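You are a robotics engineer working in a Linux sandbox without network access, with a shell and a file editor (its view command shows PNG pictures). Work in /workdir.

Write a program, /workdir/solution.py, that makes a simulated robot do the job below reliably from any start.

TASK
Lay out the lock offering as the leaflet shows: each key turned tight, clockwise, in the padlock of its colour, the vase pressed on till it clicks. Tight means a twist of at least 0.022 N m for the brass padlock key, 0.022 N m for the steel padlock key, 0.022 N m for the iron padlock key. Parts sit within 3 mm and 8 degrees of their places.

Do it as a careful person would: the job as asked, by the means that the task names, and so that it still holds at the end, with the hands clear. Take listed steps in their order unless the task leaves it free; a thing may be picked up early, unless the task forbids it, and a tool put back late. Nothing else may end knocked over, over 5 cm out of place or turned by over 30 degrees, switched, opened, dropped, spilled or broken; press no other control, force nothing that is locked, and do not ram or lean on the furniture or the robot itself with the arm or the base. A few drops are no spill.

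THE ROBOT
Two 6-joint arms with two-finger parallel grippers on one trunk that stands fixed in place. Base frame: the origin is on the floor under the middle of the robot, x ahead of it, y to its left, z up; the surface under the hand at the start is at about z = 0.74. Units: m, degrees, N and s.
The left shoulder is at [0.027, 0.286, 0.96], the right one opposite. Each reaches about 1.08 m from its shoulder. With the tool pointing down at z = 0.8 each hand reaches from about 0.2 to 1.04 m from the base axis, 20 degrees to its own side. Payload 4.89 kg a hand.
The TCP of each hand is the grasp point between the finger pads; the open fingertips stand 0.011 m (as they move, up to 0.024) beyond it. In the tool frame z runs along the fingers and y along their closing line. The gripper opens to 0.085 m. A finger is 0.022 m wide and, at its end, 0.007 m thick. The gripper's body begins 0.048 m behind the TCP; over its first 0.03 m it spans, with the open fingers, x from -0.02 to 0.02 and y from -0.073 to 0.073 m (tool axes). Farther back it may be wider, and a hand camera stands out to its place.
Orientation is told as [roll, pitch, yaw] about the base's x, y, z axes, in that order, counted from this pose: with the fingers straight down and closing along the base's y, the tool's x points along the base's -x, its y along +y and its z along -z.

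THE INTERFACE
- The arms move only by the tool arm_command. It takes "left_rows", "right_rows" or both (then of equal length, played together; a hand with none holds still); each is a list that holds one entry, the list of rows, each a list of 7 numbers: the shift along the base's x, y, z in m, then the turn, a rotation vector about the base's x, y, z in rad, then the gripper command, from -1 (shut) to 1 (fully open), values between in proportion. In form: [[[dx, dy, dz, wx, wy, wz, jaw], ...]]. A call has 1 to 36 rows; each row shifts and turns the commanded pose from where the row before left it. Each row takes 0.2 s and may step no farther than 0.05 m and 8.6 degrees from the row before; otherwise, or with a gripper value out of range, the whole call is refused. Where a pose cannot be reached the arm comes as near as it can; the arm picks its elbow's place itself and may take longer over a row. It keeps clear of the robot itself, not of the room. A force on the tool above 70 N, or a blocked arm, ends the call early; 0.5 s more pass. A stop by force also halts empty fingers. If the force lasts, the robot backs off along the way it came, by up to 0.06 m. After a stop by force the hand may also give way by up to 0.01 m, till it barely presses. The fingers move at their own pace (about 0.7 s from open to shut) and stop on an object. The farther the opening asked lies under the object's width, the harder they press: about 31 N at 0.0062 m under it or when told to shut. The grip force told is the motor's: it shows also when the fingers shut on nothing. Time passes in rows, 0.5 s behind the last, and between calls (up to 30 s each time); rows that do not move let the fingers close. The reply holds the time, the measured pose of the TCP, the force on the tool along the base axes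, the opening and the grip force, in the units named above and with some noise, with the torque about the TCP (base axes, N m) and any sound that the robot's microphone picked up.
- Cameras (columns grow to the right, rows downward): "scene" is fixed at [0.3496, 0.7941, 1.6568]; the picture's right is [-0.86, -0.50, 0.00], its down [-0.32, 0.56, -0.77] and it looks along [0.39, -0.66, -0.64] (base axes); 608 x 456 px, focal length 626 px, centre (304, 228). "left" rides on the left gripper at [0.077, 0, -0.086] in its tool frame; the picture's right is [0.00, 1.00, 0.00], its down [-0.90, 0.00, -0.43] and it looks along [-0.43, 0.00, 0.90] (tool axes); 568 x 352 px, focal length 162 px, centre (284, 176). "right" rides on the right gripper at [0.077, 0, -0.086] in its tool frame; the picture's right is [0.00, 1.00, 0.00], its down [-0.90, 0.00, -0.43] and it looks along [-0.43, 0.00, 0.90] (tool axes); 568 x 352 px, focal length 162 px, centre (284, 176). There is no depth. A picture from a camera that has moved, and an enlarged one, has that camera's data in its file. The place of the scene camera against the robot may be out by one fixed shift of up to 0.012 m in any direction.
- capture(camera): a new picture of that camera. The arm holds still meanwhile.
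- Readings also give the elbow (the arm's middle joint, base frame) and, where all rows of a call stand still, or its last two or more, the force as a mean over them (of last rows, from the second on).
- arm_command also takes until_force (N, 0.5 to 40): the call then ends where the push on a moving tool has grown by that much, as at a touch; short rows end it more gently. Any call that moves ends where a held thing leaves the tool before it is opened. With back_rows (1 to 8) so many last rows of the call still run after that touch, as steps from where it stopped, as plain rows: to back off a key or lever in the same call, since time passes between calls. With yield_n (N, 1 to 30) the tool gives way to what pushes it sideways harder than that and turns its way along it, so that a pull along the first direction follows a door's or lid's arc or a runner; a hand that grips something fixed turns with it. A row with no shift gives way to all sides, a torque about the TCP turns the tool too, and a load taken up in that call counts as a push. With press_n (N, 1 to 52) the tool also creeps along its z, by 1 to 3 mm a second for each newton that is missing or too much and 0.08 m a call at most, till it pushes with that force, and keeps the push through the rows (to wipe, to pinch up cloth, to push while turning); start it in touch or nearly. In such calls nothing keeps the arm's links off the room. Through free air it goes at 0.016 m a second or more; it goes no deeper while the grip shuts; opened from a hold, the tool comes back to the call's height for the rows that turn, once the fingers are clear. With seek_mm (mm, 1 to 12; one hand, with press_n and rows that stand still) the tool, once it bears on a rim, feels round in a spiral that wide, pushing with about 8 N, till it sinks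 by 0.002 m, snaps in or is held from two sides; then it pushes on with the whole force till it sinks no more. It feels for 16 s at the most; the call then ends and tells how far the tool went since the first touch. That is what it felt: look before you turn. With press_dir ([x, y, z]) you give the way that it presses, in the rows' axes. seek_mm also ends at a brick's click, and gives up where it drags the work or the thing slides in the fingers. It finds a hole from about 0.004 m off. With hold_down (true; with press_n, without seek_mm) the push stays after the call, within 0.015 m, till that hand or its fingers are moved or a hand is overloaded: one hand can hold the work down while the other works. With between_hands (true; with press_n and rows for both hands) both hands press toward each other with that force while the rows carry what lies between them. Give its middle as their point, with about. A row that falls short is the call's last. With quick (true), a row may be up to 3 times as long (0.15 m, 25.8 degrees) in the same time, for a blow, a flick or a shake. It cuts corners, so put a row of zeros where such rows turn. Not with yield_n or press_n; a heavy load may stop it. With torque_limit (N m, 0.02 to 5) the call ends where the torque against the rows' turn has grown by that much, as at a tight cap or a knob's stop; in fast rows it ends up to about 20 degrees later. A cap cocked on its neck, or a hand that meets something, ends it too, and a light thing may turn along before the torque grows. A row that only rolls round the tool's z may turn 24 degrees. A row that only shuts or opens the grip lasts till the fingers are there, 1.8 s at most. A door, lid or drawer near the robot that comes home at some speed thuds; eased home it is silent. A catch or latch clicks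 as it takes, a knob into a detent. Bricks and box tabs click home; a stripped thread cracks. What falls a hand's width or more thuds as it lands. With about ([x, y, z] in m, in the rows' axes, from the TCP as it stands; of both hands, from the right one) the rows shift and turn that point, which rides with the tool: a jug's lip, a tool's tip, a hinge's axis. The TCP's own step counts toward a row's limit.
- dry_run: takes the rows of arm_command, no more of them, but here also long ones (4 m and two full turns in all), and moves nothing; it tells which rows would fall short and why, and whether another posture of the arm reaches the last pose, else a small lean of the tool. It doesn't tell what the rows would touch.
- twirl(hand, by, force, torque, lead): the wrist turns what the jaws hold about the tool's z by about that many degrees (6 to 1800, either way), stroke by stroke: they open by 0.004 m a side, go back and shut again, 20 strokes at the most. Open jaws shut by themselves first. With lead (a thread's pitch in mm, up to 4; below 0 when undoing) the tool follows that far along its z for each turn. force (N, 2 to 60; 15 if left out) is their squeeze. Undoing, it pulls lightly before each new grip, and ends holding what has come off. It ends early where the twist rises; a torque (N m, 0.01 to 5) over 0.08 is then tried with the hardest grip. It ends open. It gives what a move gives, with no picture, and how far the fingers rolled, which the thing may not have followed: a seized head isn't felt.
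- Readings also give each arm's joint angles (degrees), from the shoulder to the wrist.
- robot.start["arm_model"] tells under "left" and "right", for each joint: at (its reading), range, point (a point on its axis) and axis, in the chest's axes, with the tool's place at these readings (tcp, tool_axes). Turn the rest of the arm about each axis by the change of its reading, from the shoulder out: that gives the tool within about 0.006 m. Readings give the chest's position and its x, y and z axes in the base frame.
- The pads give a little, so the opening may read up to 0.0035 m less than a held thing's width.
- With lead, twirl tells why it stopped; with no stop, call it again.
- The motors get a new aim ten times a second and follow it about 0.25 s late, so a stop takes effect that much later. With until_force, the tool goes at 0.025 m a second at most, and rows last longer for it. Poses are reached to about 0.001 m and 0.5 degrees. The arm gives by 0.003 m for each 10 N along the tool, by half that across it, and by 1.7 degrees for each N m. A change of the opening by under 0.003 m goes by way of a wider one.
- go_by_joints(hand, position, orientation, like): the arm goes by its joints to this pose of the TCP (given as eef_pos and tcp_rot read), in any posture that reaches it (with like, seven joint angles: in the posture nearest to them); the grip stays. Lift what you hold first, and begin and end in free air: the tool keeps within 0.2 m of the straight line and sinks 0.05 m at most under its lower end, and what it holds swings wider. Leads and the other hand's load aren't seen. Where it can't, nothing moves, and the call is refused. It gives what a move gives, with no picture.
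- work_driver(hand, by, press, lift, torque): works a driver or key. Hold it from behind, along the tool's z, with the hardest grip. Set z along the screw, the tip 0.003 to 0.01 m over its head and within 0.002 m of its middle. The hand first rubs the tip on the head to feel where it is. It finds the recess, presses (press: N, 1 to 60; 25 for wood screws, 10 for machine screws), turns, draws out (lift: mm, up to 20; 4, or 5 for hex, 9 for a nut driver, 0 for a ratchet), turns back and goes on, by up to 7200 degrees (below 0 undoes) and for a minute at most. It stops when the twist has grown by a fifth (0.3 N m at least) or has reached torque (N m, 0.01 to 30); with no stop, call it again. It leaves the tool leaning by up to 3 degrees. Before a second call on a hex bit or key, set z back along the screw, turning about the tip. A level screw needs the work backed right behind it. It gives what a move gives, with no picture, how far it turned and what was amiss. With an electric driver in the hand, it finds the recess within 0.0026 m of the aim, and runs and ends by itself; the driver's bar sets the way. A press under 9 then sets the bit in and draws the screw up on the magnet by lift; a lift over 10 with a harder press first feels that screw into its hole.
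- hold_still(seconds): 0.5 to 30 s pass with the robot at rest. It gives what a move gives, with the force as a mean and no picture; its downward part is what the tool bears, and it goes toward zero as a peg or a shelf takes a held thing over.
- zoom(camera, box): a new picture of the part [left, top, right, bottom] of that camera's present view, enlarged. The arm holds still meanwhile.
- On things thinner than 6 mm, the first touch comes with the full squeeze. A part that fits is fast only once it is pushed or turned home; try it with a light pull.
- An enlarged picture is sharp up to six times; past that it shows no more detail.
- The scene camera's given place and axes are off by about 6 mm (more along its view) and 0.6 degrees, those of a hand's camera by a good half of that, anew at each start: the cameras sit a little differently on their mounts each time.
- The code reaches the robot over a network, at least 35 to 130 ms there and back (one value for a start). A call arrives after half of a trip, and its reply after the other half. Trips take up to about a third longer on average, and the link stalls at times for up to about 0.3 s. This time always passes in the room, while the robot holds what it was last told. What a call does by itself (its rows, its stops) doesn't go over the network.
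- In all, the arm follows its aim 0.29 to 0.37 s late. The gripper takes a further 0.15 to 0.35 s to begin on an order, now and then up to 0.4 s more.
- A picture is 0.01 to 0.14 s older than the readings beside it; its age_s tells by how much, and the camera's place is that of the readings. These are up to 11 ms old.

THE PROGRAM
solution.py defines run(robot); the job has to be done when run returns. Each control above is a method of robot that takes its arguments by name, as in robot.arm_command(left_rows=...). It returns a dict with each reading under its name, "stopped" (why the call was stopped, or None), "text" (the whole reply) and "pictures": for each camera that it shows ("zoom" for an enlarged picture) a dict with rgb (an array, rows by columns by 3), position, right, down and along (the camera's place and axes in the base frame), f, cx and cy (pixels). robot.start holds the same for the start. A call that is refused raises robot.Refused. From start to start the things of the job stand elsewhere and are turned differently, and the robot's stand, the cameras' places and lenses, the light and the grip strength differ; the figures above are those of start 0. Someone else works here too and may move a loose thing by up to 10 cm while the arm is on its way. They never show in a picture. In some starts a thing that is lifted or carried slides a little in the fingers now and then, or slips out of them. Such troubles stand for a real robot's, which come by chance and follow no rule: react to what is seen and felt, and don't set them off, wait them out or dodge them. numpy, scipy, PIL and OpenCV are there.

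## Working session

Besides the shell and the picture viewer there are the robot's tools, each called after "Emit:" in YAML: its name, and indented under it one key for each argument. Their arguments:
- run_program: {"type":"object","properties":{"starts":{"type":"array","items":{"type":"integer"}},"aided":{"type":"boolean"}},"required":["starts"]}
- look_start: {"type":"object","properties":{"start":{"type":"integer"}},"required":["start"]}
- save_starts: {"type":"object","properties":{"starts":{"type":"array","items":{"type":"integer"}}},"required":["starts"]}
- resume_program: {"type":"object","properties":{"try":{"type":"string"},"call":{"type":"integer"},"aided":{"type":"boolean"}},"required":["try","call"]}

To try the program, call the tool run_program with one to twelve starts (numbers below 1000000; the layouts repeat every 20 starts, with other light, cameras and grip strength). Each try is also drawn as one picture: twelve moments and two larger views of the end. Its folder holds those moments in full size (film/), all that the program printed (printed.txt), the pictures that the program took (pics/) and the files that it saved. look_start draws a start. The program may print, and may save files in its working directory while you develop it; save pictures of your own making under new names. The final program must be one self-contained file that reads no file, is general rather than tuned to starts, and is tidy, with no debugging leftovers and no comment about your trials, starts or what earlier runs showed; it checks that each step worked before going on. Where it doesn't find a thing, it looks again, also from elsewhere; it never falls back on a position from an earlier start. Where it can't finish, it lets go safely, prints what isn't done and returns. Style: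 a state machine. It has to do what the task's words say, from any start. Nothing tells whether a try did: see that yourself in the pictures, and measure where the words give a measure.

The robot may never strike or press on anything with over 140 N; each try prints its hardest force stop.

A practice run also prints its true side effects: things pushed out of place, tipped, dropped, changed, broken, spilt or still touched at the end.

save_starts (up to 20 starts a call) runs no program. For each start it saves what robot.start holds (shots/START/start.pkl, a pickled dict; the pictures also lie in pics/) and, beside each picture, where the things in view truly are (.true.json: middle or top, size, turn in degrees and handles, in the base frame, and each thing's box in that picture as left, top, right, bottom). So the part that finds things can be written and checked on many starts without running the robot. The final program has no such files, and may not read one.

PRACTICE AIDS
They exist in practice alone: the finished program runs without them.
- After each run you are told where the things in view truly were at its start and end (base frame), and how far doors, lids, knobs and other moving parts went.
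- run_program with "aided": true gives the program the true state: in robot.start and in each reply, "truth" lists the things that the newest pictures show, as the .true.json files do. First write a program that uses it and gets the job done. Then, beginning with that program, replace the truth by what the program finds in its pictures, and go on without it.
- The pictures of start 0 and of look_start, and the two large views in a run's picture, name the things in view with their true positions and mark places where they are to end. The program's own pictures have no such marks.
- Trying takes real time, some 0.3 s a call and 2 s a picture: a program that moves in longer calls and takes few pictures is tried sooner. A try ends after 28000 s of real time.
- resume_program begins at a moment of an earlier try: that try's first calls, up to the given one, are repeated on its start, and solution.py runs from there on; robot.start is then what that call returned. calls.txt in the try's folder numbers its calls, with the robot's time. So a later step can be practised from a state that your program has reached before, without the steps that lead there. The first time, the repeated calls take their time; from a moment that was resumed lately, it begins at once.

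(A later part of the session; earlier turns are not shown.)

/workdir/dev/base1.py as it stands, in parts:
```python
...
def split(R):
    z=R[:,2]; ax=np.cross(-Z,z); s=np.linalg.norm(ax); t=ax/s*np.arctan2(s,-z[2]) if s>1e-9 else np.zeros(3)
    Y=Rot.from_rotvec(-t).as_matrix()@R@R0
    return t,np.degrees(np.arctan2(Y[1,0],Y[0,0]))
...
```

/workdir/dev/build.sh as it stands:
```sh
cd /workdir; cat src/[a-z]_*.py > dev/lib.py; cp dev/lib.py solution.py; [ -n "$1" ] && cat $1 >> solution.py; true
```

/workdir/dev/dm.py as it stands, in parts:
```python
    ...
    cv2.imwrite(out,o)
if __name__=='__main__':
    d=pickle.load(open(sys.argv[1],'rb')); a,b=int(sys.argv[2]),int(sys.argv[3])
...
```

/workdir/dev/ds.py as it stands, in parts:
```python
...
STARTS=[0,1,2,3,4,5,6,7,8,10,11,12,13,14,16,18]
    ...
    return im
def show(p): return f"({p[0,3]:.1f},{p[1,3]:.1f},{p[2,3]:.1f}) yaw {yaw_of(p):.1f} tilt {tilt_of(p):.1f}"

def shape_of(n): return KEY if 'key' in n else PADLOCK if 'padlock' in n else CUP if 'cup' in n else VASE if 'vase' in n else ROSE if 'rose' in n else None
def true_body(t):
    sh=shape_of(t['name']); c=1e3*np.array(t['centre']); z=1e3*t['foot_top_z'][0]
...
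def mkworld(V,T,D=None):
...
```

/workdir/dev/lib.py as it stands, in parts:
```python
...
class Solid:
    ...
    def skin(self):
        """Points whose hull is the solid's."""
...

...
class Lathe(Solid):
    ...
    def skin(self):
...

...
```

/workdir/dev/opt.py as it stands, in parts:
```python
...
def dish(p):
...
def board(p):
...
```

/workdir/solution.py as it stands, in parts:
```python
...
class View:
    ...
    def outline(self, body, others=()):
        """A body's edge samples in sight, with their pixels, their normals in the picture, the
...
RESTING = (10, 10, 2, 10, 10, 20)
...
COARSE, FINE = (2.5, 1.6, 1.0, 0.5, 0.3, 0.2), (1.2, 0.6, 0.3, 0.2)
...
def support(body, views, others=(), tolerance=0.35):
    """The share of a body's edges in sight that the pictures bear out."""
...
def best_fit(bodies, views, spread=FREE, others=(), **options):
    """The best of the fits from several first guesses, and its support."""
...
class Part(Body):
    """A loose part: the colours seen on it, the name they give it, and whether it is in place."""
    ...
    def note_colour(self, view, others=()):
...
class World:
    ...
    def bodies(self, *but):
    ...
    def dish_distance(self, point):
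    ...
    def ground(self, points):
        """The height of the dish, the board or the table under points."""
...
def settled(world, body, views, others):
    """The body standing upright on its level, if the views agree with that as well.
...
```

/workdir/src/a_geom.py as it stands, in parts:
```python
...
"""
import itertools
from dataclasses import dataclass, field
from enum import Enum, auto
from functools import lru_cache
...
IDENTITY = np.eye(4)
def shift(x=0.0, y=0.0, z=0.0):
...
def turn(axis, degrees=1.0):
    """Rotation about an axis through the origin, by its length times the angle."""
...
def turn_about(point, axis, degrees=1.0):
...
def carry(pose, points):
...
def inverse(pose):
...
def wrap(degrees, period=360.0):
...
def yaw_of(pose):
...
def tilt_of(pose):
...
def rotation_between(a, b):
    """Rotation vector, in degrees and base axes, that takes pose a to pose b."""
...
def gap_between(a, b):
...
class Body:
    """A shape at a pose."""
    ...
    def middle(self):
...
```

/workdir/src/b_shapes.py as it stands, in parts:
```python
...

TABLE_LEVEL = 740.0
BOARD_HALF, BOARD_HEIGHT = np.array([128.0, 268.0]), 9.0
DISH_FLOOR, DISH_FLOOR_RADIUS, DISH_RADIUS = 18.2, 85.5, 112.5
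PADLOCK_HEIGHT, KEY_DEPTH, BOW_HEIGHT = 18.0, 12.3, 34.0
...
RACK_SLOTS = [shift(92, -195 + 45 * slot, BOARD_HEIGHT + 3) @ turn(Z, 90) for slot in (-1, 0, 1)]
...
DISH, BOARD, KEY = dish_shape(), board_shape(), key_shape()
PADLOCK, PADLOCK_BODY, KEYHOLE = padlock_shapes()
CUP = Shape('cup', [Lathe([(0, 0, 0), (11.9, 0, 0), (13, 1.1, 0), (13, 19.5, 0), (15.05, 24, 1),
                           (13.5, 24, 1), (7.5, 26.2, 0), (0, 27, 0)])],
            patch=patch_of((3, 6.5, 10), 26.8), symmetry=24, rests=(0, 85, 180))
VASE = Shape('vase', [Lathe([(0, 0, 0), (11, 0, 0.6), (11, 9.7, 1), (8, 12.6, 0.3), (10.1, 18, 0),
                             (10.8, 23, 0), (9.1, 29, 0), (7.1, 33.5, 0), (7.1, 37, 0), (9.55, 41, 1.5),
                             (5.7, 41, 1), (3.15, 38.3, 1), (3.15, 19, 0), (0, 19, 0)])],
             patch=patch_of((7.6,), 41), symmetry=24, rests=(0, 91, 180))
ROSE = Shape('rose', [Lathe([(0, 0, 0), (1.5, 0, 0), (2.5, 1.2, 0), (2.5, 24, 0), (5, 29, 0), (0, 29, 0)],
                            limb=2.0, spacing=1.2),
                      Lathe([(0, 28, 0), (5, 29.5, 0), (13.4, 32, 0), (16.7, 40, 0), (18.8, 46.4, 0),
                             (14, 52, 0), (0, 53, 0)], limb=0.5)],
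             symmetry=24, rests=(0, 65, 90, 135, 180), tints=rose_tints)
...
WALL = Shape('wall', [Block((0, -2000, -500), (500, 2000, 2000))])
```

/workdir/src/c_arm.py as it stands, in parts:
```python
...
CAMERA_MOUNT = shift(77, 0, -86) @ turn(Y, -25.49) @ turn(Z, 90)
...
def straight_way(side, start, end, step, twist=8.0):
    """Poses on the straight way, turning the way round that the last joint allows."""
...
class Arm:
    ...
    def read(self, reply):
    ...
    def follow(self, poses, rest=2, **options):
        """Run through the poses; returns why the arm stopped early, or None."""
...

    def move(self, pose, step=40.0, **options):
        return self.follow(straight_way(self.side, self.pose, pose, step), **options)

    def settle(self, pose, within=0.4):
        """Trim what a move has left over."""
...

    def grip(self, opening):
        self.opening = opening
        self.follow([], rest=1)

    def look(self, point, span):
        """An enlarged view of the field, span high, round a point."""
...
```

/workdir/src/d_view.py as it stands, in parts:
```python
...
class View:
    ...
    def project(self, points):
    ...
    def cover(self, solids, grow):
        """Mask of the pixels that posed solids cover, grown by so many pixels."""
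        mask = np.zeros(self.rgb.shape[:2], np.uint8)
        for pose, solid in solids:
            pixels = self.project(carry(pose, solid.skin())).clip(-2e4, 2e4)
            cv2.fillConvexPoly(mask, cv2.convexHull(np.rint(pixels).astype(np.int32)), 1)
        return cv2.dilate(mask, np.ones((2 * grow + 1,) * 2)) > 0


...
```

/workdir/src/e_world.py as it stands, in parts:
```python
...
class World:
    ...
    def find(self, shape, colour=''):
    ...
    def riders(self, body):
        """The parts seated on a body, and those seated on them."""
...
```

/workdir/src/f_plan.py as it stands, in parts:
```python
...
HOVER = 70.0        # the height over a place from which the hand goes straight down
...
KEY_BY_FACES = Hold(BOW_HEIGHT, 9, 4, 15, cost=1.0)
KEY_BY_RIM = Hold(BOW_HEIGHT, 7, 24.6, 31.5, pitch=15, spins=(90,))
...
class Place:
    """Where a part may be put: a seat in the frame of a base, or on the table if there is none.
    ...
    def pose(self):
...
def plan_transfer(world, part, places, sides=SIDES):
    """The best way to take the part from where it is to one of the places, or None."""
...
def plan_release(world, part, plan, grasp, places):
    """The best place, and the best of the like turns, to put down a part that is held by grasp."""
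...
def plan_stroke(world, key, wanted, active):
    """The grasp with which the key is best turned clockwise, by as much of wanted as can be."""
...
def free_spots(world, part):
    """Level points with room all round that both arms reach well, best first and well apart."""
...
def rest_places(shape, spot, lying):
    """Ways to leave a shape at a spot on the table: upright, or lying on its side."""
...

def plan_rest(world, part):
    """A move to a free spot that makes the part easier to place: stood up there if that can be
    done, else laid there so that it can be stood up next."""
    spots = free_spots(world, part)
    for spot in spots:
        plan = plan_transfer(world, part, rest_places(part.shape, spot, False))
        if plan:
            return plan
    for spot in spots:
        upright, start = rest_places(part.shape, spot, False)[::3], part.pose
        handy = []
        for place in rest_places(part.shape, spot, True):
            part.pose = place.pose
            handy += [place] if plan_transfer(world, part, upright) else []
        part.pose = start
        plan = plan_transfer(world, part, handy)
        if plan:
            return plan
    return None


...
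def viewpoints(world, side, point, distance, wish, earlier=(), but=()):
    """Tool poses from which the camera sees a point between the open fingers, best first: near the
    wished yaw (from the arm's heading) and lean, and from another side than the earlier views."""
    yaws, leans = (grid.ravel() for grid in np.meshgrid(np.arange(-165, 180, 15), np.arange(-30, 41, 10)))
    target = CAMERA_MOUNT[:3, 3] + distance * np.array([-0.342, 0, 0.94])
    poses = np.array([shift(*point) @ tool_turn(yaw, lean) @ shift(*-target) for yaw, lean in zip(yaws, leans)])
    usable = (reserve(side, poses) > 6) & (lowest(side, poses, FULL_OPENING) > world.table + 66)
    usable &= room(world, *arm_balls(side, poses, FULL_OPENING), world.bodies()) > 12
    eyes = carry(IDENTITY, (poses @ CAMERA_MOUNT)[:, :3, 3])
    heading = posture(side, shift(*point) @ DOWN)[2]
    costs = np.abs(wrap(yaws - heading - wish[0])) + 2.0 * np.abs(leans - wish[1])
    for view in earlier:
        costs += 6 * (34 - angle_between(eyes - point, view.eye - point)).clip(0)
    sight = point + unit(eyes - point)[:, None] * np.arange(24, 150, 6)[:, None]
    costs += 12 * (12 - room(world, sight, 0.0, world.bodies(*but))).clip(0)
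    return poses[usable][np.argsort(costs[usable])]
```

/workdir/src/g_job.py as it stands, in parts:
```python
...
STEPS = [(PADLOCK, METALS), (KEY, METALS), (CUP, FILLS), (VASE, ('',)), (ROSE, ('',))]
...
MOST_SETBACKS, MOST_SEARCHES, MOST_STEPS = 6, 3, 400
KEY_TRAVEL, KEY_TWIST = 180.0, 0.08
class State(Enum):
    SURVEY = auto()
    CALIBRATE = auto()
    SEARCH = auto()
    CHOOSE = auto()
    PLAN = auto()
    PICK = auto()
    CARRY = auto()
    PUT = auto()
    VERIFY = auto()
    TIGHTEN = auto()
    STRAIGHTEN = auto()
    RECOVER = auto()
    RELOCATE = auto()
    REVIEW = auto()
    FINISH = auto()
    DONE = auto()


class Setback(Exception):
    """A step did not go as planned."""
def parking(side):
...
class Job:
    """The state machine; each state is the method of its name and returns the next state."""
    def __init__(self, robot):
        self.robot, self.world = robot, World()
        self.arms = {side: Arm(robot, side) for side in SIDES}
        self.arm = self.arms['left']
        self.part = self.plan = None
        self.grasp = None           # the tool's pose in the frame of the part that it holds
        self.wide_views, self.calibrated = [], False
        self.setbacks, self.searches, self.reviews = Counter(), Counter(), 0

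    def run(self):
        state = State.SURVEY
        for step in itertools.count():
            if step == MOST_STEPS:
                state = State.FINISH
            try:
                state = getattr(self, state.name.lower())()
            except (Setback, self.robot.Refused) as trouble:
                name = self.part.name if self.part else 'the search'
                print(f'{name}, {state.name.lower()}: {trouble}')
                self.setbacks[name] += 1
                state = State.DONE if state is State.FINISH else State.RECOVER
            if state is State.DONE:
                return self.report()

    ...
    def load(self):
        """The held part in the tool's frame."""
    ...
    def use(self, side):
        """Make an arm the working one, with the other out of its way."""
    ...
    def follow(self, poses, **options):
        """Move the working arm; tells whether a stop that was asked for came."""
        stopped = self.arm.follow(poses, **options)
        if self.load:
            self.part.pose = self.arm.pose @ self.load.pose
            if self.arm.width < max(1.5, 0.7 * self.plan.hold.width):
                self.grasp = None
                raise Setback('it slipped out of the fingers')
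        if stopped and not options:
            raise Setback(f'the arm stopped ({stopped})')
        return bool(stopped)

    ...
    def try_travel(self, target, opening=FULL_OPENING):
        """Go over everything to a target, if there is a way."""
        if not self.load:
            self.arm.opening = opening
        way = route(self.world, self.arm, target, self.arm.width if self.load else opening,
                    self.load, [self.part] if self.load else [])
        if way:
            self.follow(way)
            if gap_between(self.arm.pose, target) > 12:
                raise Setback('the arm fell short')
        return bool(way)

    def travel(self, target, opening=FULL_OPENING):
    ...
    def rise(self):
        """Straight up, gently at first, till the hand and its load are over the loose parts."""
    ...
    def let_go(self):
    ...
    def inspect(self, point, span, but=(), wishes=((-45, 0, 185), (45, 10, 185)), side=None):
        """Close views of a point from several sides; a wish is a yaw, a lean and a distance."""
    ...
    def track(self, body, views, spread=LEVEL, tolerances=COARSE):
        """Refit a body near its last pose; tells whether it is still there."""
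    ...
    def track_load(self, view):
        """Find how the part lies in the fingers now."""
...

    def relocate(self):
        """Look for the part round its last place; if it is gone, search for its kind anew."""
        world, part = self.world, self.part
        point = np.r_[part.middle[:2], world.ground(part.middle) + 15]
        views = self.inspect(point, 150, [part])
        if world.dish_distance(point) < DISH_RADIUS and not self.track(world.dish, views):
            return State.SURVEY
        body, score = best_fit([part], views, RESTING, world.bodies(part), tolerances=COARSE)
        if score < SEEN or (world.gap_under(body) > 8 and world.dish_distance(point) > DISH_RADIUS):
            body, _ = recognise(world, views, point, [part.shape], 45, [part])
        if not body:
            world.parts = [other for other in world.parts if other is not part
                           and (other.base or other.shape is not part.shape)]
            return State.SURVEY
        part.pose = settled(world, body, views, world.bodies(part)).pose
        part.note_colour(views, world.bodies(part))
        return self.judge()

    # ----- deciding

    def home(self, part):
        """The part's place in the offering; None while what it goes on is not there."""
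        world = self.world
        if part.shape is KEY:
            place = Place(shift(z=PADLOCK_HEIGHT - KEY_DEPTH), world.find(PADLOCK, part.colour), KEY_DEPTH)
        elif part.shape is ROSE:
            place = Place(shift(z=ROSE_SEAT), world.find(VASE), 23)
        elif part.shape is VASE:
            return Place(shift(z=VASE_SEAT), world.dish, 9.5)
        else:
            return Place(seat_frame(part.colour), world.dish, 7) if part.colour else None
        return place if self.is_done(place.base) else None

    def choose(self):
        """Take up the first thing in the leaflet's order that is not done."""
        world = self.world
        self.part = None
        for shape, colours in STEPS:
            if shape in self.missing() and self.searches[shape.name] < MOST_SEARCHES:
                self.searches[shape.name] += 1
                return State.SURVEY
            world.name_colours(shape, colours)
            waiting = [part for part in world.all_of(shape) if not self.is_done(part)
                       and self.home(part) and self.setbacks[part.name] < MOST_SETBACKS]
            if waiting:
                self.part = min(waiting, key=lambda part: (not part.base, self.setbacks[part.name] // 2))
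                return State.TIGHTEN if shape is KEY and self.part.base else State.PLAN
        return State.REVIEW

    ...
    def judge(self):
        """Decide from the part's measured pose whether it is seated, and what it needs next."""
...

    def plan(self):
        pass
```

```bash
cd /workdir; python - <<'E'
s=open('src/a_geom.py').read()
s=s.replace("import itertools\n","import itertools\nfrom collections import Counter\n")
open('src/a_geom.py','w').write(s)
s=open('src/b_shapes.py').read()
s=s.replace("TABLE_LEVEL = 740.0\n","TABLE_LEVEL, WALL_BEHIND_BOARD = 740.0, 385.0\n")
open('src/b_shapes.py','w').write(s)
s=open('src/c_arm.py').read()
a=s.index("    def move(self, pose"); b=s.index("    def grip(")
s=s[:a]+s[b:]
open('src/c_arm.py','w').write(s)
s=open('src/f_plan.py').read()
a=s.index("def plan_rest(")
s=s[:a]+'''def free_slots(world, key):
    places = [Place(slot, world.board, 14) for slot in RACK_SLOTS]
    return [place for place in places
            if all(gap_between(place.pose, other.pose) > 20 for other in world.parts if other is not key)]


'''+s[a:]
s=s.replace('''    spots = free_spots(world, part)
    for spot in spots:
        plan = plan_t''','''    if part.shape is KEY:
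        return plan_transfer(world, part, free_slots(world, part))
    spots = free_spots(world, part)
    for spot in spots:
        plan = plan_t''')
s=s.replace("eyes = carry(IDENTITY, (poses @ CAMERA_MOUNT)[:, :3, 3])","eyes = (poses @ CAMERA_MOUNT)[:, :3, 3]")
open('src/f_plan.py','w').write(s)

s=open('src/g_job.py').read()
s=s.replace("    PLAN = auto()\n","    PREPARE = auto()\n").replace("    CARRY = auto()\n","    BRING = auto()\n").replace("    RELOCATE = auto()\n","").replace("State.PLAN","State.PREPARE")
s=s.replace("self.wide_views, self.calibrated = [], False","self.wide_views, self.calibrated = [], False\n        self.doubted = []           # bodies to look at again before going on")
s=s.replace("self.part.pose = self.arm.pose @ self.load.pose\n            if","self.world.move(self.part, self.arm.pose @ self.load.pose)\n            if")
s=s.replace("self.load, [self.part] if self.load else [])","self.load, [self.part, *self.world.riders(self.part)] if self.load else [])")
s=s.replace("""                state = State.DONE if state is State.FINISH else State.RECOVER
""","""                hopeless = self.setbacks[name] > MOST_SETBACKS + 3
                state = State.DONE if state is State.FINISH else State.FINISH if hopeless else State.RECOVER
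""")
a=s.index("    def relocate("); b=s.index("    # ----- deciding")
s=s[:a]+'''    def verify(self):
        """Look for the part round its last place; if it is gone, search for its kind anew."""
        world, part = self.world, self.part
        point = np.r_[part.middle[:2], min(part.middle[2], world.ground(part.middle) + 35)]
        place = self.home(part)
        views = self.inspect(point, 150, [part, *world.riders(part)])
        if world.dish_distance(point) < DISH_FLOOR_RADIUS:
            if not self.track(world.dish, views):
                self.doubted.append(part)
                return State.SURVEY
            if place and place.base.shape is PADLOCK:
                self.track(place.base, views)
        body, score = best_fit([part], views, RESTING, world.bodies(part), tolerances=COARSE)
        if score < 0.6:
            other, other_score = recognise(world, views, point, [part.shape], 45, [part])
            body = other if other_score > score + 0.05 or score < 0.42 else body
        if not body:
            world.parts = [other for other in world.parts if other is not part
                           and (other.base or other.shape is not part.shape)]
            return State.SURVEY
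        part.pose = settled(world, body, views, world.bodies(part)).pose
        part.note_colour(views, world.bodies(part))
        return self.judge()

'''+s[b:]
s=s.replace('''        self.part = None
        for shape, colours in STEPS:''','''        self.part = None
        while self.doubted:
            body = self.doubted.pop()
            if body in world.parts:
                self.part = body
                return State.VERIFY
            if body in (world.dish, world.board):
                return State.SURVEY
        for shape, colours in STEPS:''')
a=s.index("    def plan(self):")
s=s[:a]+'''    def prepare(self):
        """Plan the way to the part's place, or first to a rest from which that can be reached."""
        world, part = self.world, self.part
        direct = plan_transfer(world, part, [self.home(part)]) if part.shades or part.shape is not CUP else None
        tipped = tilt_of(part.pose) > 45 and part.shape not in (KEY, ROSE)
        self.plan = (plan_rest(world, part) if tipped or not direct else None) or direct
        if not self.plan:
            raise Setback('no grasp on it is clear')
        if self.plan is not direct:
            self.setbacks[part.name] += 0.5
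        return State.PICK

    # ----- handling

    def take_hold(self):
        """Come over the part, look at it once more, go down and grip it."""
        part, plan = self.part, self.plan
        planned = part.pose @ plan.grasp
        self.use(plan.side)
        self.travel(shift(z=HOVER) @ planned, plan.hold.opening)
        if not self.track(part, [self.arm.look(part.middle, 85)]):
            raise Setback('it is not where it was')
        tool = part.pose @ plan.grasp
        if gap_between(tool, planned) > 5:
            raise Setback('it has moved')
        if self.move(shift(z=30) @ tool, 6, until_force=6):
            raise Setback('something is in the way')
        self.settle(shift(z=30) @ tool)
        if self.move(tool, 3.5, until_force=5):
            raise Setback('the fingers met something')
        self.settle(tool)
        self.arm.grip(0)
        if not max(1.5, plan.hold.width - 4.2) < self.arm.width < plan.hold.width + 3:
            raise Setback(f'the fingers closed to {self.arm.width:.1f} mm')

    def pick(self):
        self.take_hold()
        self.grasp = inverse(self.part.pose) @ self.arm.pose
        self.part.base, self.part.fast = None, False
        self.rise()
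        return State.BRING

    def bring(self):
        """Carry the part over its place, and look at both."""
        place = self.plan.place
        for _ in range(3):
            plan = plan_release(self.world, self.part, self.plan, self.grasp, [place])
            if not plan:
                raise Setback('it cannot be put there as it lies in the fingers')
            self.grasp = plan.grasp
            self.travel(shift(z=HOVER) @ place.pose @ self.grasp)
            self.track_load(self.arm.look(self.part.middle, 80))
            span = 90 if place.base in self.world.parts else 170
            if place.base and not self.track(place.base, [self.arm.look(place.pose[:3, 3], span)]):
                self.doubted.append(place.base)
                raise Setback(f'the {place.base.shape.name} is not where it was')
            if gap_between(self.arm.pose, shift(z=HOVER) @ place.pose @ self.grasp) < 6:
                break
        return State.PUT

    def lower(self, feel):
        """Line the part up just over its place and let it down; tells how far above it stays."""
        part, place = self.part, self.plan.place
        over = shift(z=place.entry + 4)
        if self.move(over @ place.pose @ self.grasp, 6, until_force=5):
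            return np.inf
        view = self.arm.look((part.middle + place.pose[:3, 3]) / 2, 95)
        self.track_load(view)
        if place.base:
            self.track(place.base, [view], (0.3, 0.3, 0.1, 0.1, 0.1, 0.5), FINE)
        seat = place.pose @ self.grasp
        self.settle(over @ seat)
        push = 15 if part.shape is VASE and place.base else 3
        self.move(shift(z=-push / 3 - 1) @ seat, 1.5, until_force=push)
        if feel and (self.arm.pose - seat)[2, 3] > 2:
            self.follow([], rest=4, press_n=max(push, 6), seek_mm=4, press_dir=[0, 0, -1])
        return (self.arm.pose - seat)[2, 3]

    def put(self):
        part, place = self.part, self.plan.place
        pressing = part.shape is VASE and place.base is self.world.dish
        self.arm.sounds.clear()
        for attempt in range(3):
            above = self.lower(feel=attempt > 0 and place.entry > 0)
            clicked = any('snap' in sound or 'click' in sound for sound in self.arm.sounds)
            if clicked if pressing else above < (8 if part.shape is ROSE or not place.base else 2):
                break
            self.follow([shift(z=z) @ self.arm.pose for z in (2, 5, 9)])
        else:
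            raise Setback(f'it stays {above:.1f} mm above its place')
        part.fast = pressing
        self.let_go()
        self.world.move(part, place.pose)
        return State.VERIFY

    def tighten(self):
        """One stroke of the key, clockwise; near the end slowly, till the twist has grown."""
        key = self.part
        self.plan = plan_stroke(self.world, key, max(30.0, KEY_TRAVEL + 18 - key.turned), self.arm.side)
        if not self.plan:
            raise Setback('no grasp on it is clear')
        self.take_hold()
        self.move(shift(z=-1.2) @ self.arm.pose, 0.6, until_force=3)
        start, swing = self.arm.pose, self.plan.swing
        axle = carry(start @ inverse(self.plan.grasp), (0, 0, BOW_HEIGHT))
        free = float(np.clip(KEY_TRAVEL - 10 - key.turned, 0, swing))
        for first, last, step in ((0, free, 5.0), (free, swing, 0.8)):
            angles = np.linspace(first, last, int(np.ceil((last - first) / step)) + 1)[1:]
            if len(angles) and not key.fast:
                key.fast = self.follow([turn_about(axle, Z, -angle) @ start for angle in angles],
                                       rest=0, torque_limit=KEY_TWIST)
        done = swing / 2 + wrap(-yaw_of(self.arm.pose @ inverse(start)) - swing / 2)
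        key.pose, key.turned = turn_about(axle, Z, -done) @ key.pose, key.turned + done
        print(f'{key.name}: turned by {done:.0f} degrees, twist {self.arm.torque[2]:.3f} N m')
        self.setbacks[key.name] += 0.5
        self.let_go()
        return State.VERIFY

    def straighten(self):
        """Set a padlock that its key has dragged round back in line with its seat."""
        part, place = self.part, self.home(self.part)
        self.plan = plan_transfer(self.world, part, [place])
        if not self.plan:
            return State.CHOOSE
        self.take_hold()
        start, end = self.arm.pose, place.pose @ inverse(part.pose) @ self.arm.pose
        self.follow(straight_way(self.arm.side, start, shift(z=0.5) @ end, 0.5, 1.5))
        self.world.move(part, place.pose)
        self.let_go()
        return State.VERIFY

    def recover(self):
        """After a setback: put down what is held, get clear, and look again."""
        world, part = self.world, self.part
        if self.load:
            self.rise()
            places = free_slots(world, part) if part.shape is KEY else [
                place for spot in free_spots(world, part) for lying in (False, True)
                for place in rest_places(part.shape, spot, lying)[::2]]
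            upright = [place for place in places if tilt_of(place.pose) < 1]
            plan = (plan_release(world, part, self.plan, self.grasp, upright)
                    or plan_release(world, part, self.plan, self.grasp, places))
            if plan and self.setbacks[part.name] <= MOST_SETBACKS + 1:
                self.plan = plan
                return State.BRING
        self.get_clear()
        return State.VERIFY if part else State.SURVEY

    def get_clear(self):
        """Set down what is held where the hand is, open the fingers and rise."""
        if self.load:
            self.move(shift(z=self.world.table - self.arm.pose[2, 3]) @ self.arm.pose, 3, until_force=3)
        if self.arm.opening == 0:
            self.let_go()
        self.rise()

    # ----- ending

    def review(self):
        """Look over the whole dish, and go back to whatever does not seem to be in its place."""
        world = self.world
        self.reviews += 1
        if self.reviews > 3:
            return State.FINISH
        views = self.inspect(world.dish.pose[:3, 3] + 40 * Z, 190, world.bodies(),
                             [(-70, 5, 200), (0, -10, 200), (70, 5, 200)])
        if not self.track(world.dish, views):
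            return State.SURVEY
        for part in world.riders(world.dish):
            before = part.pose
            there = self.track(part, views)
            if not there or gap_between(before, part.pose) > 2 or abs(wrap(yaw_of(part.pose @ inverse(before)))) > 4:
                self.doubted.append(part)
        return State.CHOOSE if self.doubted else State.FINISH

    def finish(self):
        self.get_clear()
        self.use(self.arm.side)
        self.travel(parking(self.arm.side))
        return State.DONE


def run(robot):
    Job(robot).run()
'''
open('src/g_job.py','w').write(s)
E
cat > dev/spy.py <<'E'


# ======== development only
import time as _time, pickle as _pickle, os as _os
_T = {}
_VIEWS = []
def _note(r):
    for t in (r.get('truth') or []): _T[t['name']] = t
class _Spy:
    def __init__(s, robot): s.r, s.start, s.Refused, s.n, s.t = robot, robot.start, robot.Refused, 0, 0; _note(robot.start)
    def __getattr__(s, k):
        f = getattr(s.r, k)
        def g(**kw):
            r = f(**kw); s.n += 1; _note(r); s.t = r.get('t', s.t)
            if r.get('stopped') or r.get('heard'):
                side = 'left' if 'left_rows' in kw else 'right'
                print(f"   #{s.n} stop={r.get('stopped')} heard={r.get('heard')} F={r.get(side+'_contact_force')} M={r.get(side+'_torque')} z={r[side+'_eef_pos'][2]} w={r[side+'_grip_width']}")
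            return r
        return g
def _show(p): return f"({p[0,3]:.1f},{p[1,3]:.1f},{p[2,3]:.1f}) yaw {yaw_of(p):.1f} tilt {tilt_of(p):.1f}"
def _err(b):
    name = b.shape.name
    ts = [t for n, t in _T.items() if name in n and ('key' in n) == (name == 'key')]
    if not ts: return ''
    c = carry(b.pose, {'padlock': (8.9, 0, 9), 'key': (0, 0, 23.1), 'dish': (0, 0, 20.5)}.get(name, b.shape.middle))
    t = min(ts, key=lambda t: np.linalg.norm(1e3 * np.array(t['centre']) - c))
    return f" err {(c - 1e3 * np.array(t['centre'])).round(1)} [{t['name']} yaw {t['yaw']} tilt {t['tilt']}]"
def _wrap_state(name):
    f = getattr(Job, name)
    def g(self):
        t0 = _time.process_time(); print(f"== {name} #{self.robot.n} t={self.robot.t:.0f} {self.part.name if self.part else ''}")
        r = f(self); p = self.plan
        if name in ('prepare', 'tighten', 'straighten') and p:
            a = self.part.pose @ p.grasp
            print(f"   plan {p.side} cost {p.cost:.1f} hold {p.hold.height},{p.hold.depth},{p.hold.aside},{p.hold.width} lean {180-tilt_of(a):.0f} swing {p.swing:.0f} to {_show(p.place.pose) if p.place else ''} cpu {_time.process_time()-t0:.1f}")
        if name in ('search',):
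            for b in self.world.parts: print('   ', b.shape.name, _show(b.pose), _err(b), np.round(b.shades).tolist())
        if name in ('verify', 'pick', 'bring') and self.part: print('   ', _show(self.part.pose), _err(self.part), f'w {self.arm.width:.1f}')
        if name in ('calibrate', 'survey'): print('   dish', _show(self.world.dish.pose), _err(self.world.dish), [a.mount_error[:3, 3].round(1) for a in self.arms.values()])
        return r
    setattr(Job, name, g)
for _s in State:
    if _s.name not in ('DONE', 'CHOOSE'): _wrap_state(_s.name.lower())
def _dump(job, views, bodies, tag):
    for v in views:
        im = v.rgb[..., ::-1].clip(0, 255).astype(np.uint8).copy()
        for b in bodies:
            for p in v.outline(b, job.world.bodies(*[q for q in job.world.bodies() if q.shape is b.shape and gap_between(q.pose, b.pose) < 15]))[2]:
                cv2.circle(im, tuple(np.rint(p * 16).astype(int)), 10, (0, 255, 0), -1, cv2.LINE_AA, 4)
        cv2.putText(im, f'{job.robot.n} {tag}', (3, 18), 0, .6, (0, 255, 255), 2)
        _os.makedirs('dbg', exist_ok=True); _VIEWS.append(0); cv2.imwrite(f'dbg/{job.robot.n:04d}_{len(_VIEWS):03d}.jpg', im)
_track, _track_load, _judge, _inspect = Job.track, Job.track_load, Job.judge, Job.inspect
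def _t(self, body, views, *a):
    b = body.pose; r = _track(self, body, views, *a); sc = support(body, views, self.world.bodies(body))
    print(f"   track {body.shape.name} {r} {sc:.2f} d {(body.pose - b)[:3, 3].round(1)} {wrap(yaw_of(body.pose @ inverse(b))):.1f}" + _err(body).split('[' + body.shape.name)[0][:26])
    _dump(self, views[-1:], [body], f'track {sc:.2f}'); return r
def _tl(self, view):
    b = self.load.pose; _track_load(self, view); a = self.load.pose; sc = support(self.part, [view], self.world.bodies(self.part))
    print(f"   load {sc:.2f} d {(a - b)[:3, 3].round(1)} rot {rotation_between(b, a).round(1)}" + _err(self.part))
    _dump(self, [view], [self.part], f'load {sc:.2f}')
def _i(self, *a, **k):
    self._views = _inspect(self, *a, **k); return self._views
def _j(self):
    sc = support(self.part, self._views, self.world.bodies(self.part)); print(f'   judge {sc:.2f}')
    _dump(self, self._views, [self.part], f'judge {sc:.2f}'); return _judge(self)
Job.track, Job.track_load, Job.judge, Job.inspect = _t, _tl, _j, _i
_rec = recognise
def recognise(world, views, point, *a):
    b, s = _rec(world, views, point, *a); print(f"   recognise {np.round(point)} {b.shape.name if b else None} {s:.2f}"); return b, s
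def run(robot):
    t0 = _time.process_time(); spy = _Spy(robot)
    try: Job(spy).run()
    finally: print(f'calls {spy.n} t {spy.t:.0f} cpu {_time.process_time()-t0:.0f}')
E
sh dev/build.sh dev/spy.py; python -c "import solution"; python -m pyflakes solution.py 2>&1 | head
cat > dev/t9.py <<'E'
from ds import *
import time
from multiprocessing import Pool
cv2.setNumThreads(1)
def world(s):
    V,T,arms,D=load(s); w=mkworld(V,T,D); w.wall=Body(WALL,shift(w.board.pose[0,3]+385,0,740))
    for k,c in zip(w.parts,('steel','brass','iron')): k.colour=c
    for n,t in T.items():
        sh=shape_of(n)
        if sh in (None,KEY): continue
        b=recognise(w,[v for v in V if v.tag==n],1e3*np.array(t['centre']),[sh])[0] if t['tilt'] and not (s==4 and sh is ROSE) else true_body(t)
        w.parts.append(Part(sh,b.pose,colour=n.split()[0] if sh in (PADLOCK,CUP) else ''))
    return w
def job(s):
    w=world(s); J=Job.__new__(Job); J.world=w; o=f'{s}:'; t0=time.time()
    for sh,cs in STEPS:
        for c in cs:
            p=w.find(sh,c); o+=f' |{c[:2]}{sh.name[:2]}'
            for k in range(3):
                h=J.home(p); d=plan_transfer(w,p,[h]); tip=tilt_of(p.pose)>45
                pl=(plan_rest(w,p) if tip or not d else None) or d
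                if not pl: o+=' NONE'; break
                r=plan_release(w,p,pl,pl.grasp,[pl.place])
                o+=f" {pl.side[0]}{pl.cost:.1f}{'' if pl is d else '*'}{'F' if pl.hold is KEY_BY_FACES else ''}:{180-tilt_of(p.pose@pl.grasp):.0f}/{180-tilt_of(pl.place.pose@r.grasp):.0f}"
                p.pose=pl.place.pose
                if pl is d: break
            p.pose=h.pose; p.base=h.base; p.fast=True
            while sh is KEY and p.turned<190:
                pl=plan_stroke(w,p,198-p.turned,'right')
                if not pl: o+=' NOSTROKE'; break
                o+=f" {pl.side[0]}{pl.swing:.0f}{'R' if pl.hold is KEY_BY_RIM else ''}"; p.turned+=pl.swing; p.pose=p.pose@turn(Z,-pl.swing)
            p.pose=h.pose
    return o+f' {time.time()-t0:.0f}s'
if __name__=='__main__':
  for o in Pool(2).imap(job,STARTS if len(sys.argv)<2 else list(map(int,sys.argv[1:]))): print(o)
E
export OMP_NUM_THREADS=1 OPENBLAS_NUM_THREADS=1; time python dev/t9.py
```

```text
python3.13: No module named pyflakes
0: |brpa l2.5:15/15 |stpa r2.4:26/0 |irpa l1.5:8/7 |brke r0.6:15/15 l77 r121 |stke r0.5:15/15 r198 |irke r0.5:15/15 r198 |kucu r2.5*:13/13 l6.3*:33/53 l0.6:8/8 |tucu r0.0:0/0 |ricu r0.0:0/0 |va r0.0:0/0 |ro r0.1:8/7 19s
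1: |brpa l0.8:0/0 |stpa r0.8:0/0 |irpa l0.8:0/0 |brke r0.5:15/15 r198 |stke r0.5:15/15 r198 |irke r0.5:15/15 l198 |kucu l0.0:0/0 |tucu l0.0:0/0 |ricu r0.6:8/8 |va l0.0:0/0 |ro r0.1:8/8 12s
2: |brpa l0.8:0/0 |stpa l1.6:26/0 |irpa r0.8:0/0 |brke l0.5:15/15 r198 |stke l0.5:15/15 r198 |irke l0.5:15/15 l198 |kucu l0.0:0/0 |tucu l0.0:0/0 |ricu l0.0:0/0 |va l0.0:0/0 |ro l0.1:8/8 13s
3: |brpa l0.8:0/0 |stpa l1.1:17/0 |irpa l2.5:8/7 |brke l0.5:15/15 r198 |stke l0.5:15/15 r198 |irke r0.5:15/15 l198 |kucu l0.0:0/0 |tucu r0.0:0/0 |ricu l0.0:0/0 |va r0.0:0/0 |ro l0.1:8/8 11s
4: |brpa l1.0:15/0 |stpa l0.8:0/0 |irpa l0.8:0/0 |brke r1.0:15/15 l146 l52 |stke r0.5:15/15 l198 |irke r0.5:15/15 l198 |kucu r2.1*:13/13 l6.3*:33/53 l0.0:0/0 |tucu r6.3*:39/45 l0.0:0/0 |ricu l0.0:0/0 |va r0.3:0/0 |ro l0.1:8/7 19s
5: |brpa r0.8:0/0 |stpa l0.8:0/0 |irpa l0.8:0/0 |brke r0.5:15/15 r198 |stke r0.5:15/15 r198 |irke r0.5:15/15 r198 |kucu r0.0:0/0 |tucu r0.0:0/0 |ricu r0.0:0/0 |va r0.0:0/0 |ro l0.1:8/7 10s
6: |brpa r1.4:8/8 |stpa l0.8:0/0 |irpa l1.9:17/8 |brke r0.6:15/15 l77 r121 |stke r0.5:15/15 r198 |irke r0.5:15/15 r198 |kucu r0.7:8/8 |tucu r0.0:0/0 |ricu r0.0:0/0 |va r0.0:0/0 |ro r1.3:15/15 6s
7: |brpa l0.8:0/0 |stpa l0.8:0/0 |irpa l1.1:16/0 |brke l0.6:15/15 l146 l52 |stke r0.5:15/15 l198 |irke l0.5:15/15 l198 |kucu l2.0:15/15 |tucu l0.2:0/0 |ricu l0.0:0/0 |va r0.6:8/7 |ro l0.1:8/8 9s
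8: |brpa l0.8:0/0 |stpa l0.8:0/0 |irpa l0.8:0/0 |brke r0.5:15/15 r198 |stke r0.5:15/15 r198 |irke r0.5:15/15 l198 |kucu r0.6:8/8 |tucu r0.0:0/0 |ricu r6.4*:40/45 l0.0:0/0 |va l0.0:0/0 |ro r0.1:8/8 11s
10: |brpa r1.2:18/0 |stpa l0.8:0/0 |irpa l0.8:0/0 |brke l0.5:15/15 r198 |stke r0.5:15/15 r198 |irke r0.5:15/15 l198 |kucu r0.0:0/0 |tucu r5.9*:32/53 l0.0:0/0 |ricu r0.1:0/0 |va l0.0:0/0 |ro r0.1:8/8 11s
11: |brpa l0.8:0/0 |stpa l1.3:22/0 |irpa l0.8:0/0 |brke l0.5:15/15 r198 |stke l0.5:15/15 r198 |irke r0.5:15/15 l198 |kucu r0.3:0/0 |tucu l0.0:0/0 |ricu r0.0:0/0 |va l0.0:0/0 |ro r0.1:8/8 11smultiprocessing.pool.RemoteTraceback: 
"""
Traceback (most recent call last):
  File "/workdir/dev/t9.py", line 15, in job
    w=world(s); J=Job.__new__(Job); J.world=w; o=f'{s}:'; t0=time.time()
  File "/workdir/dev/t9.py", line 12, in world
    w.parts.append(Part(sh,b.pose,colour=n.split()[0] if sh in (PADLOCK,CUP) else ''))
                           ^^^^^^
AttributeError: 'NoneType' object has no attribute 'pose'
"""

The above exception was the direct cause of the following exception:

Traceback (most recent call last):
  File "/workdir/dev/t9.py", line 35, in <module>
    for o in Pool(2).imap(job,STARTS if len(sys.argv)<2 else list(map(int,sys.argv[1:]))): print(o)
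             ~~~~~~~~~~~~^^^^^^^^^^^^^^^^^^^^^^^^^^^^^^^^^^^^^^^^^^^^^^^^^^^^^^^^^^^^^^^^
AttributeError: 'NoneType' object has no attribute 'pose'

real	1m26.121s
user	2m48.620s
sys	0m0.838s
```

```bash
cd /workdir; python - <<'E'
s=open('src/d_view.py').read()
a=s.index("        for pose, solid in solids:"); b=s.index("        return cv2.dilate(mask")
s=s[:a]+'''        frame = np.float32([(0, 0), (1, 0), (1, 1), (0, 1)] * self.size)
        for pose, solid in solids:
            points = carry(pose, solid.skin())
            depth = (points - self.eye) @ self.pose[:3, 2] - 20
            front, back = depth > 0, depth <= 0
            share = depth[front, None] / (depth[front, None] - depth[back])
            cuts = points[front, None] + share[..., None] * (points[back] - points[front, None])
            pixels = self.project(np.vstack([points[front], cuts.reshape(-1, 3)]))
            if len(pixels) > 2:
                area, shown = cv2.intersectConvexConvex(cv2.convexHull(np.float32(pixels)), frame)
                if area > 0:
                    cv2.fillConvexPoly(mask, np.rint(shown).astype(np.int32), 1)
'''+s[b:]
open('src/d_view.py','w').write(s)
E
sh dev/build.sh dev/spy.py; export OMP_NUM_THREADS=1 OPENBLAS_NUM_THREADS=1; python dev/t9.py 12 13 14 16 18; python dev/t2.py | cut -c1-150 | head -4
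```

```text
12: |brpa l0.8:0/0 |stpa l0.8:0/0 |irpa l0.8:0/0 |brke l0.5:15/15 r198 |stke l0.5:15/15 r198 |irke r0.5:15/15 l198 |kucu r1.7*:1/3 l6.3*:33/53 l0.0:0/0 |tucu r0.0:0/0 |ricu r0.0:0/0 |va l0.0:0/0 |ro r0.1:8/7 22s
13: |brpa l1.4:0/0 |stpa l0.8:0/0 |irpa l0.8:0/0 |brke r3.4:30/30 l146 l52 |stke r0.5:15/15 l198 |irke r0.5:15/15 l198 |kucu r2.9:23/23 |tucu r0.6:8/8 |ricu l0.0:0/0 |va r4.5:38/38 |ro r0.3:8/8 7s
14: |brpa l0.8:0/0 |stpa l0.8:0/0 |irpa l0.8:0/0 |brke r0.5:15/15 r198 |stke r0.5:15/15 r198 |irke r0.5:15/15 l198 |kucu r0.3:0/0 |tucu l0.0:0/0 |ricu l6.3*:39/45 l0.0:0/0 |va r0.0:0/0 |ro r0.1:8/8 12s
16: |brpa l0.8:0/0 |stpa l0.8:0/0 |irpa l0.8:0/0 |brke r0.5:15/15 r198 |stke r0.5:15/15 r198 |irke r0.5:15/15 l198 |kucu l0.0:0/0 |tucu r0.0:0/0 |ricu r0.0:0/0 |va l0.0:0/0 |ro r0.1:8/7 11s
18: |brpa l1.6:26/0 |stpa l0.8:0/0 |irpa l0.8:0/0 |brke l0.5:15/15 r198 |stke r0.5:15/15 r198 |irke r0.5:15/15 l198 |kucu l0.0:0/0 |tucu l0.0:0/0 |ricu l0.0:0/0 |va NONE |ro r0.1:8/7 23s
0 brpa:0.34/19 stpa:0.23/13 irpa:0.34/17 kucu:0.25/6 tucu:0.28/7 ricu:0.26/8 piro:0.32/26 brva:0.33/3 | false 17 [0.17 0.11 0.07 0.06 0.06 0.06]
1 brpa:0.35/18 stpa:0.29/19 irpa:0.27/22 kucu:0.30/3 tucu:0.28/18 ricu:0.26/5 piro:0.26/3 brva:0.29/8 | false 23 [0.19 0.09 0.09 0.08 0.07 0.07]
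2 brpa:0.37/18 stpa:0.21/23 irpa:0.26/7 kucu:0.30/7 tucu:0.23/8 ricu:0.26/7 piro:0.32/29 brva:0.26/3 | false 21 [0.14 0.09 0.08 0.07 0.07 0.07]
3 brpa:0.27/23 stpa:0.32/8 irpa:0.31/18 kucu:0.31/10 tucu:0.27/6 ricu:0.27/7 piro:0.29/9 brva:0.26/22 | false 18 [0.23 0.18 0.1  0.08 0.07 0.06]
```

Emit:
run_program:
  starts: [9,5]
  aided: true

```text
start 9: the program ran to its end; ended at 1394 s after 705 calls; force stops 0; side effects: none; picture: runs/017_start9/film.png
truly, at the start (base frame, m): copper lock dish middle [0.635, 0.015, 0.769], turned -90.0 degrees; brass padlock middle [0.753, 0.241, 0.758], turned 105.0 degrees; steel padlock middle [0.662, 0.264, 0.758], turned 166.0 degrees; iron padlock middle [0.56, 0.215, 0.758], turned 116.0 degrees; kumkum cup middle [0.528, -0.273, 0.754], turned 3.0 degrees; turmeric cup middle [0.668, -0.16, 0.763], turned -14.0 degrees; rice cup middle [0.491, 0.095, 0.754], turned 179.0 degrees; pink rose middle [0.453, -0.191, 0.766], turned 13.0 degrees; brass padlock key middle [0.727, -0.18, 0.775], turned -90.0 degrees; steel padlock key middle [0.727, -0.225, 0.775], turned -90.0 degrees; iron padlock key middle [0.727, -0.135, 0.775], turned -90.0 degrees; brass bud vase middle [0.465, -0.085, 0.761], turned -108.0 degrees; blue felt board middle [0.635, 0.015, 0.754], turned -90.0 degrees
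truly, at the end (base frame, m): copper lock dish middle [0.629, 0.02, 0.769], turned -89.0 degrees; brass padlock middle [0.685, 0.02, 0.776], turned -2.0 degrees; steel padlock middle [0.601, 0.069, 0.776], turned 121.0 degrees; iron padlock middle [0.601, -0.029, 0.776], turned -119.0 degrees; kumkum cup middle [0.66, 0.074, 0.781], turned 4.0 degrees; turmeric cup middle [0.66, -0.035, 0.781], turned -15.0 degrees; rice cup middle [0.566, 0.02, 0.781], turned 179.0 degrees; pink rose middle [0.611, 0.031, 0.779], turned 100.0 degrees; brass padlock key middle [0.676, 0.02, 0.795], turned -2.0 degrees; steel padlock key middle [0.606, 0.06, 0.795], turned 121.0 degrees; iron padlock key middle [0.606, -0.021, 0.795], turned 61.0 degrees; brass bud vase middle [0.629, 0.02, 0.792], turned -108.0 degrees
.6] M=[0.03, 0.01, -0.01] z=0.8645 w=0.0353
   #674 stop=stopped in row 4 (left hand): it sank and bears again, or is held from two sides; the commanded pose is now the measured one heard=None F=[-1.4, 0.1, 1.0] M=[-0.01, 0.05, 0.02] z=0.8404 w=0.0353
== verify #676 t=1243 rose
   track dish True 0.48 d [ 0.3 -0.   0. ] 0.0 err [-0.3 -0.2  0.5] [cop
   recognise [628.  20. 802.] rose 0.65
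   judge 0.64
    (630.1,45.4,767.3) yaw -54.2 tilt 64.6  err [-0.3  0.4 -0.3] [pink rose yaw 100.0 tilt 68] w 84.7
== prepare #680 t=1249 rose
rose, prepare: no grasp on it is clear
== recover #680 t=1249 rose
== verify #680 t=1249 rose
   track dish True 0.49 d [ 0.   0.  -0.1] -0.1 err [-0.2 -0.3  0.4] [cop
   judge 0.61
    (630.8,46.0,765.8) yaw -51.8 tilt 68.3  err [ 0.5 -0.3 -3.5] [pink rose yaw 100.0 tilt 68] w 84.7
== prepare #684 t=1273 rose
rose, prepare: no grasp on it is clear
== recover #684 t=1273 rose
== verify #684 t=1273 rose
   track dish True 0.54 d [-0.3 -0.1 -0. ] -0.0 err [-0.5 -0.4  0.3] [cop
   recognise [611.  31. 776.] rose 0.64
   judge 0.64
    (630.2,45.7,766.3) yaw -53.2 tilt 64.7  err [-0.   0.3 -1.4] [pink rose yaw 100.0 tilt 68] w 84.7
== prepare #688 t=1297 rose
rose, prepare: no grasp on it is clear
== recover #688 t=1297 rose
== verify #688 t=1297 rose
   track dish True 0.51 d [-0.2  0.1  0. ] 0.0 err [-0.6 -0.3  0.3] [cop
   judge 0.63
    (630.0,46.1,766.3) yaw -52.2 tilt 67.3  err [-0.3  0.1 -2.4] [pink rose yaw 100.0 tilt 68] w 84.7
== prepare #692 t=1321 rose
rose, prepare: no grasp on it is clear
== recover #692 t=1321 rose
== verify #692 t=1321 rose
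   track dish True 0.52 d [ 0.2 -0.  -0.1] -0.0 err [-0.5 -0.3  0.2] [cop
   judge 0.61
    (630.1,46.4,766.1) yaw -50.9 tilt 68.6  err [-0.  -0.1 -3.2] [pink rose yaw 100.0 tilt 68] w 84.7
== prepare #696 t=1343 rose
rose, prepare: no grasp on it is clear
== recover #696 t=1343 rose
== verify #696 t=1343 rose
   track dish True 0.54 d [-0. -0.  0.] 0.0 err [-0.5 -0.3  0.2] [cop
   judge 0.61
    (630.1,46.1,766.2) yaw -51.4 tilt 68.3  err [-0.2 -0.2 -3. ] [pink rose yaw 100.0 tilt 68] w 84.7
== prepare #700 t=1366 rose
rose, prepare: no grasp on it is clear
== recover #700 t=1366 rose
== verify #700 t=1366 rose
   track dish True 0.53 d [-0.1 -0.   0.1] 0.0 err [-0.5 -0.4  0.4] [cop
   judge 0.61
    (630.6,45.9,765.9) yaw -53.0 tilt 66.5  err [ 0.2  0.3 -2.6] [pink rose yaw 100.0 tilt 68] w 84.7
== review #704 t=1390 
== finish #704 t=1390 
Not done: rose
calls 705 t 1394 cpu 164

start 5: the program ran to its end; ended at 1198 s after 631 calls; force stops 0; side effects: none; picture: runs/017_start5/film.png
truly, at the start (base frame, m): copper lock dish middle [0.74, -0.078, 0.769], turned -90.0 degrees; brass padlock middle [0.53, 0.05, 0.749], turned 115.0 degrees; steel padlock middle [0.743, 0.151, 0.758], turned -131.0 degrees; iron padlock middle [0.663, 0.156, 0.758], turned -121.0 degrees; kumkum cup middle [0.668, -0.28, 0.763], turned -175.0 degrees; turmeric cup middle [0.56, -0.238, 0.754], turned -164.0 degrees; rice cup middle [0.658, -0.379, 0.754], turned -152.0 degrees; pink rose middle [0.54, -0.101, 0.766], turned 153.0 degrees; brass padlock key middle [0.833, -0.272, 0.775], turned -90.0 degrees; steel padlock key middle [0.834, -0.317, 0.775], turned -90.0 degrees; iron padlock key middle [0.833, -0.227, 0.775], turned -90.0 degrees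; brass bud vase middle [0.809, -0.397, 0.761], turned -8.0 degrees; blue felt board middle [0.74, -0.078, 0.754], turned -90.0 degrees
truly, at the end (base frame, m): copper lock dish middle [0.739, -0.078, 0.769], turned -90.0 degrees; brass padlock middle [0.796, -0.077, 0.776], turned 0.0 degrees; steel padlock middle [0.711, -0.029, 0.776], turned 120.0 degrees; iron padlock middle [0.71, -0.127, 0.776], turned -120.0 degrees; kumkum cup middle [0.77, -0.023, 0.781], turned -171.0 degrees; turmeric cup middle [0.771, -0.133, 0.781], turned -165.0 degrees; rice cup middle [0.676, -0.077, 0.781], turned -151.0 degrees; pink rose middle [0.739, -0.077, 0.817], turned 159.0 degrees; brass padlock key middle [0.786, -0.077, 0.795], turned 2.0 degrees; steel padlock key middle [0.716, -0.037, 0.795], turned 121.0 degrees; iron padlock key middle [0.715, -0.119, 0.795], turned 60.0 degrees; brass bud vase middle [0.739, -0.078, 0.792], turned -8.0 degrees
re: no grasp on it is clear
== recover #604 t=1093 vase
== verify #604 t=1093 vase
   track dish True 0.54 d [-0.   0.3  0.1] -0.0 err [-0.3  0.7  0.6] [cop
   recognise [741. -77. 788.] None 0.39
   judge 0.42
    (740.5,-76.7,767.3) yaw 77.7 tilt 0.0  err [ 1.5  1.3 -4.2] [brass bud vase yaw -8.0 tilt 0] w 84.8
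== prepare #608 t=1114 vase
vase, prepare: no grasp on it is clear
== recover #608 t=1114 vase
== verify #608 t=1114 vase
   track dish True 0.54 d [ 0.2 -0.  -0.2] -0.0 err [-0.2  0.6  0.4] [cop
   recognise [741. -77. 788.] None 0.36
   judge 0.46
    (740.6,-76.7,767.1) yaw 77.7 tilt 0.0  err [ 1.6  1.3 -4.4] [brass bud vase yaw -8.0 tilt 0] w 84.8
== prepare #612 t=1135 vase
vase, prepare: no grasp on it is clear
== recover #612 t=1135 vase
== verify #612 t=1135 vase
   track dish True 0.53 d [-0.1 -0.2  0.1] -0.0 err [-0.2  0.4  0.5] [cop
   recognise [741. -77. 788.] None 0.38
   judge 0.39
    (740.8,-77.0,767.2) yaw 77.6 tilt 0.0  err [ 1.8  1.  -4.3] [brass bud vase yaw -8.0 tilt 0] w 84.8
== prepare #616 t=1154 vase
vase, prepare: no grasp on it is clear
== recover #616 t=1154 vase
== verify #616 t=1154 vase
   track dish True 0.55 d [-0.   0.2  0.1] 0.0 err [-0.2  0.7  0.5] [cop
   recognise [741. -77. 788.] None 0.39
   judge 0.44
    (740.6,-76.8,767.2) yaw 77.4 tilt 0.0  err [ 1.6  1.2 -4.3] [brass bud vase yaw -8.0 tilt 0] w 84.8
== review #620 t=1172 
   track dish True 0.54 d [ 0.1 -0.1 -0.1] 0.0 err [-0.1  0.6  0.4] [cop
   track padlock True 0.54 d [-0.  0. -0.] 0.1 err [ 0.7  0.7 -0.4] [iro
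   track padlock True 0.55 d [-0.1 -0.   0. ] -0.1 err [ 0.5 -0.2 -0.7] [ste
   track padlock True 0.53 d [ 0.  -0.  -0.2] -0.1 err [-0.9  0.1 -0.8] [bra
   track cup True 0.52 d [-0.1  0.  -0.1] -0.6 err [-0.4  0.4 -0.9] [tur
   track cup True 0.62 d [-0.2  0.   0.1] -12.6 err [-0.1  0.5 -1.1] [kum
   track cup True 0.50 d [-0. -0. -0.] 2.4 err [-0.3 -0.4 -1.1] [ric
   track key True 0.46 d [ 0.   0.  -0.2] -0.4 err [0.1 0.3 0.3] [iron p
   track key True 0.52 d [-0.1  0.  -0. ] 0.1 err [0.  0.4 0.3] [steel 
   track key True 0.45 d [-0.  -0.1  0.1] 0.2 err [ 0.3  0.1 -0.1] [bra
== verify #626 t=1183 kumkum cup
   track dish True 0.53 d [-0.2  0.1 -0.3] -0.1 err [-0.3  0.7  0.2] [cop
   judge 0.62
kumkum cup: 0.8 mm off, -0.1 mm up, tilted 0.2, turned 0.0
    (769.6,-22.4,766.9) yaw 43.2 tilt 0.0  err [-0.4  0.6 -0.6] [kumkum cup yaw -171.0 tilt 0] w 84.8
== review #630 t=1193 
== finish #630 t=1193 
Not done: vase
calls 631 t 1198 cpu 128
```

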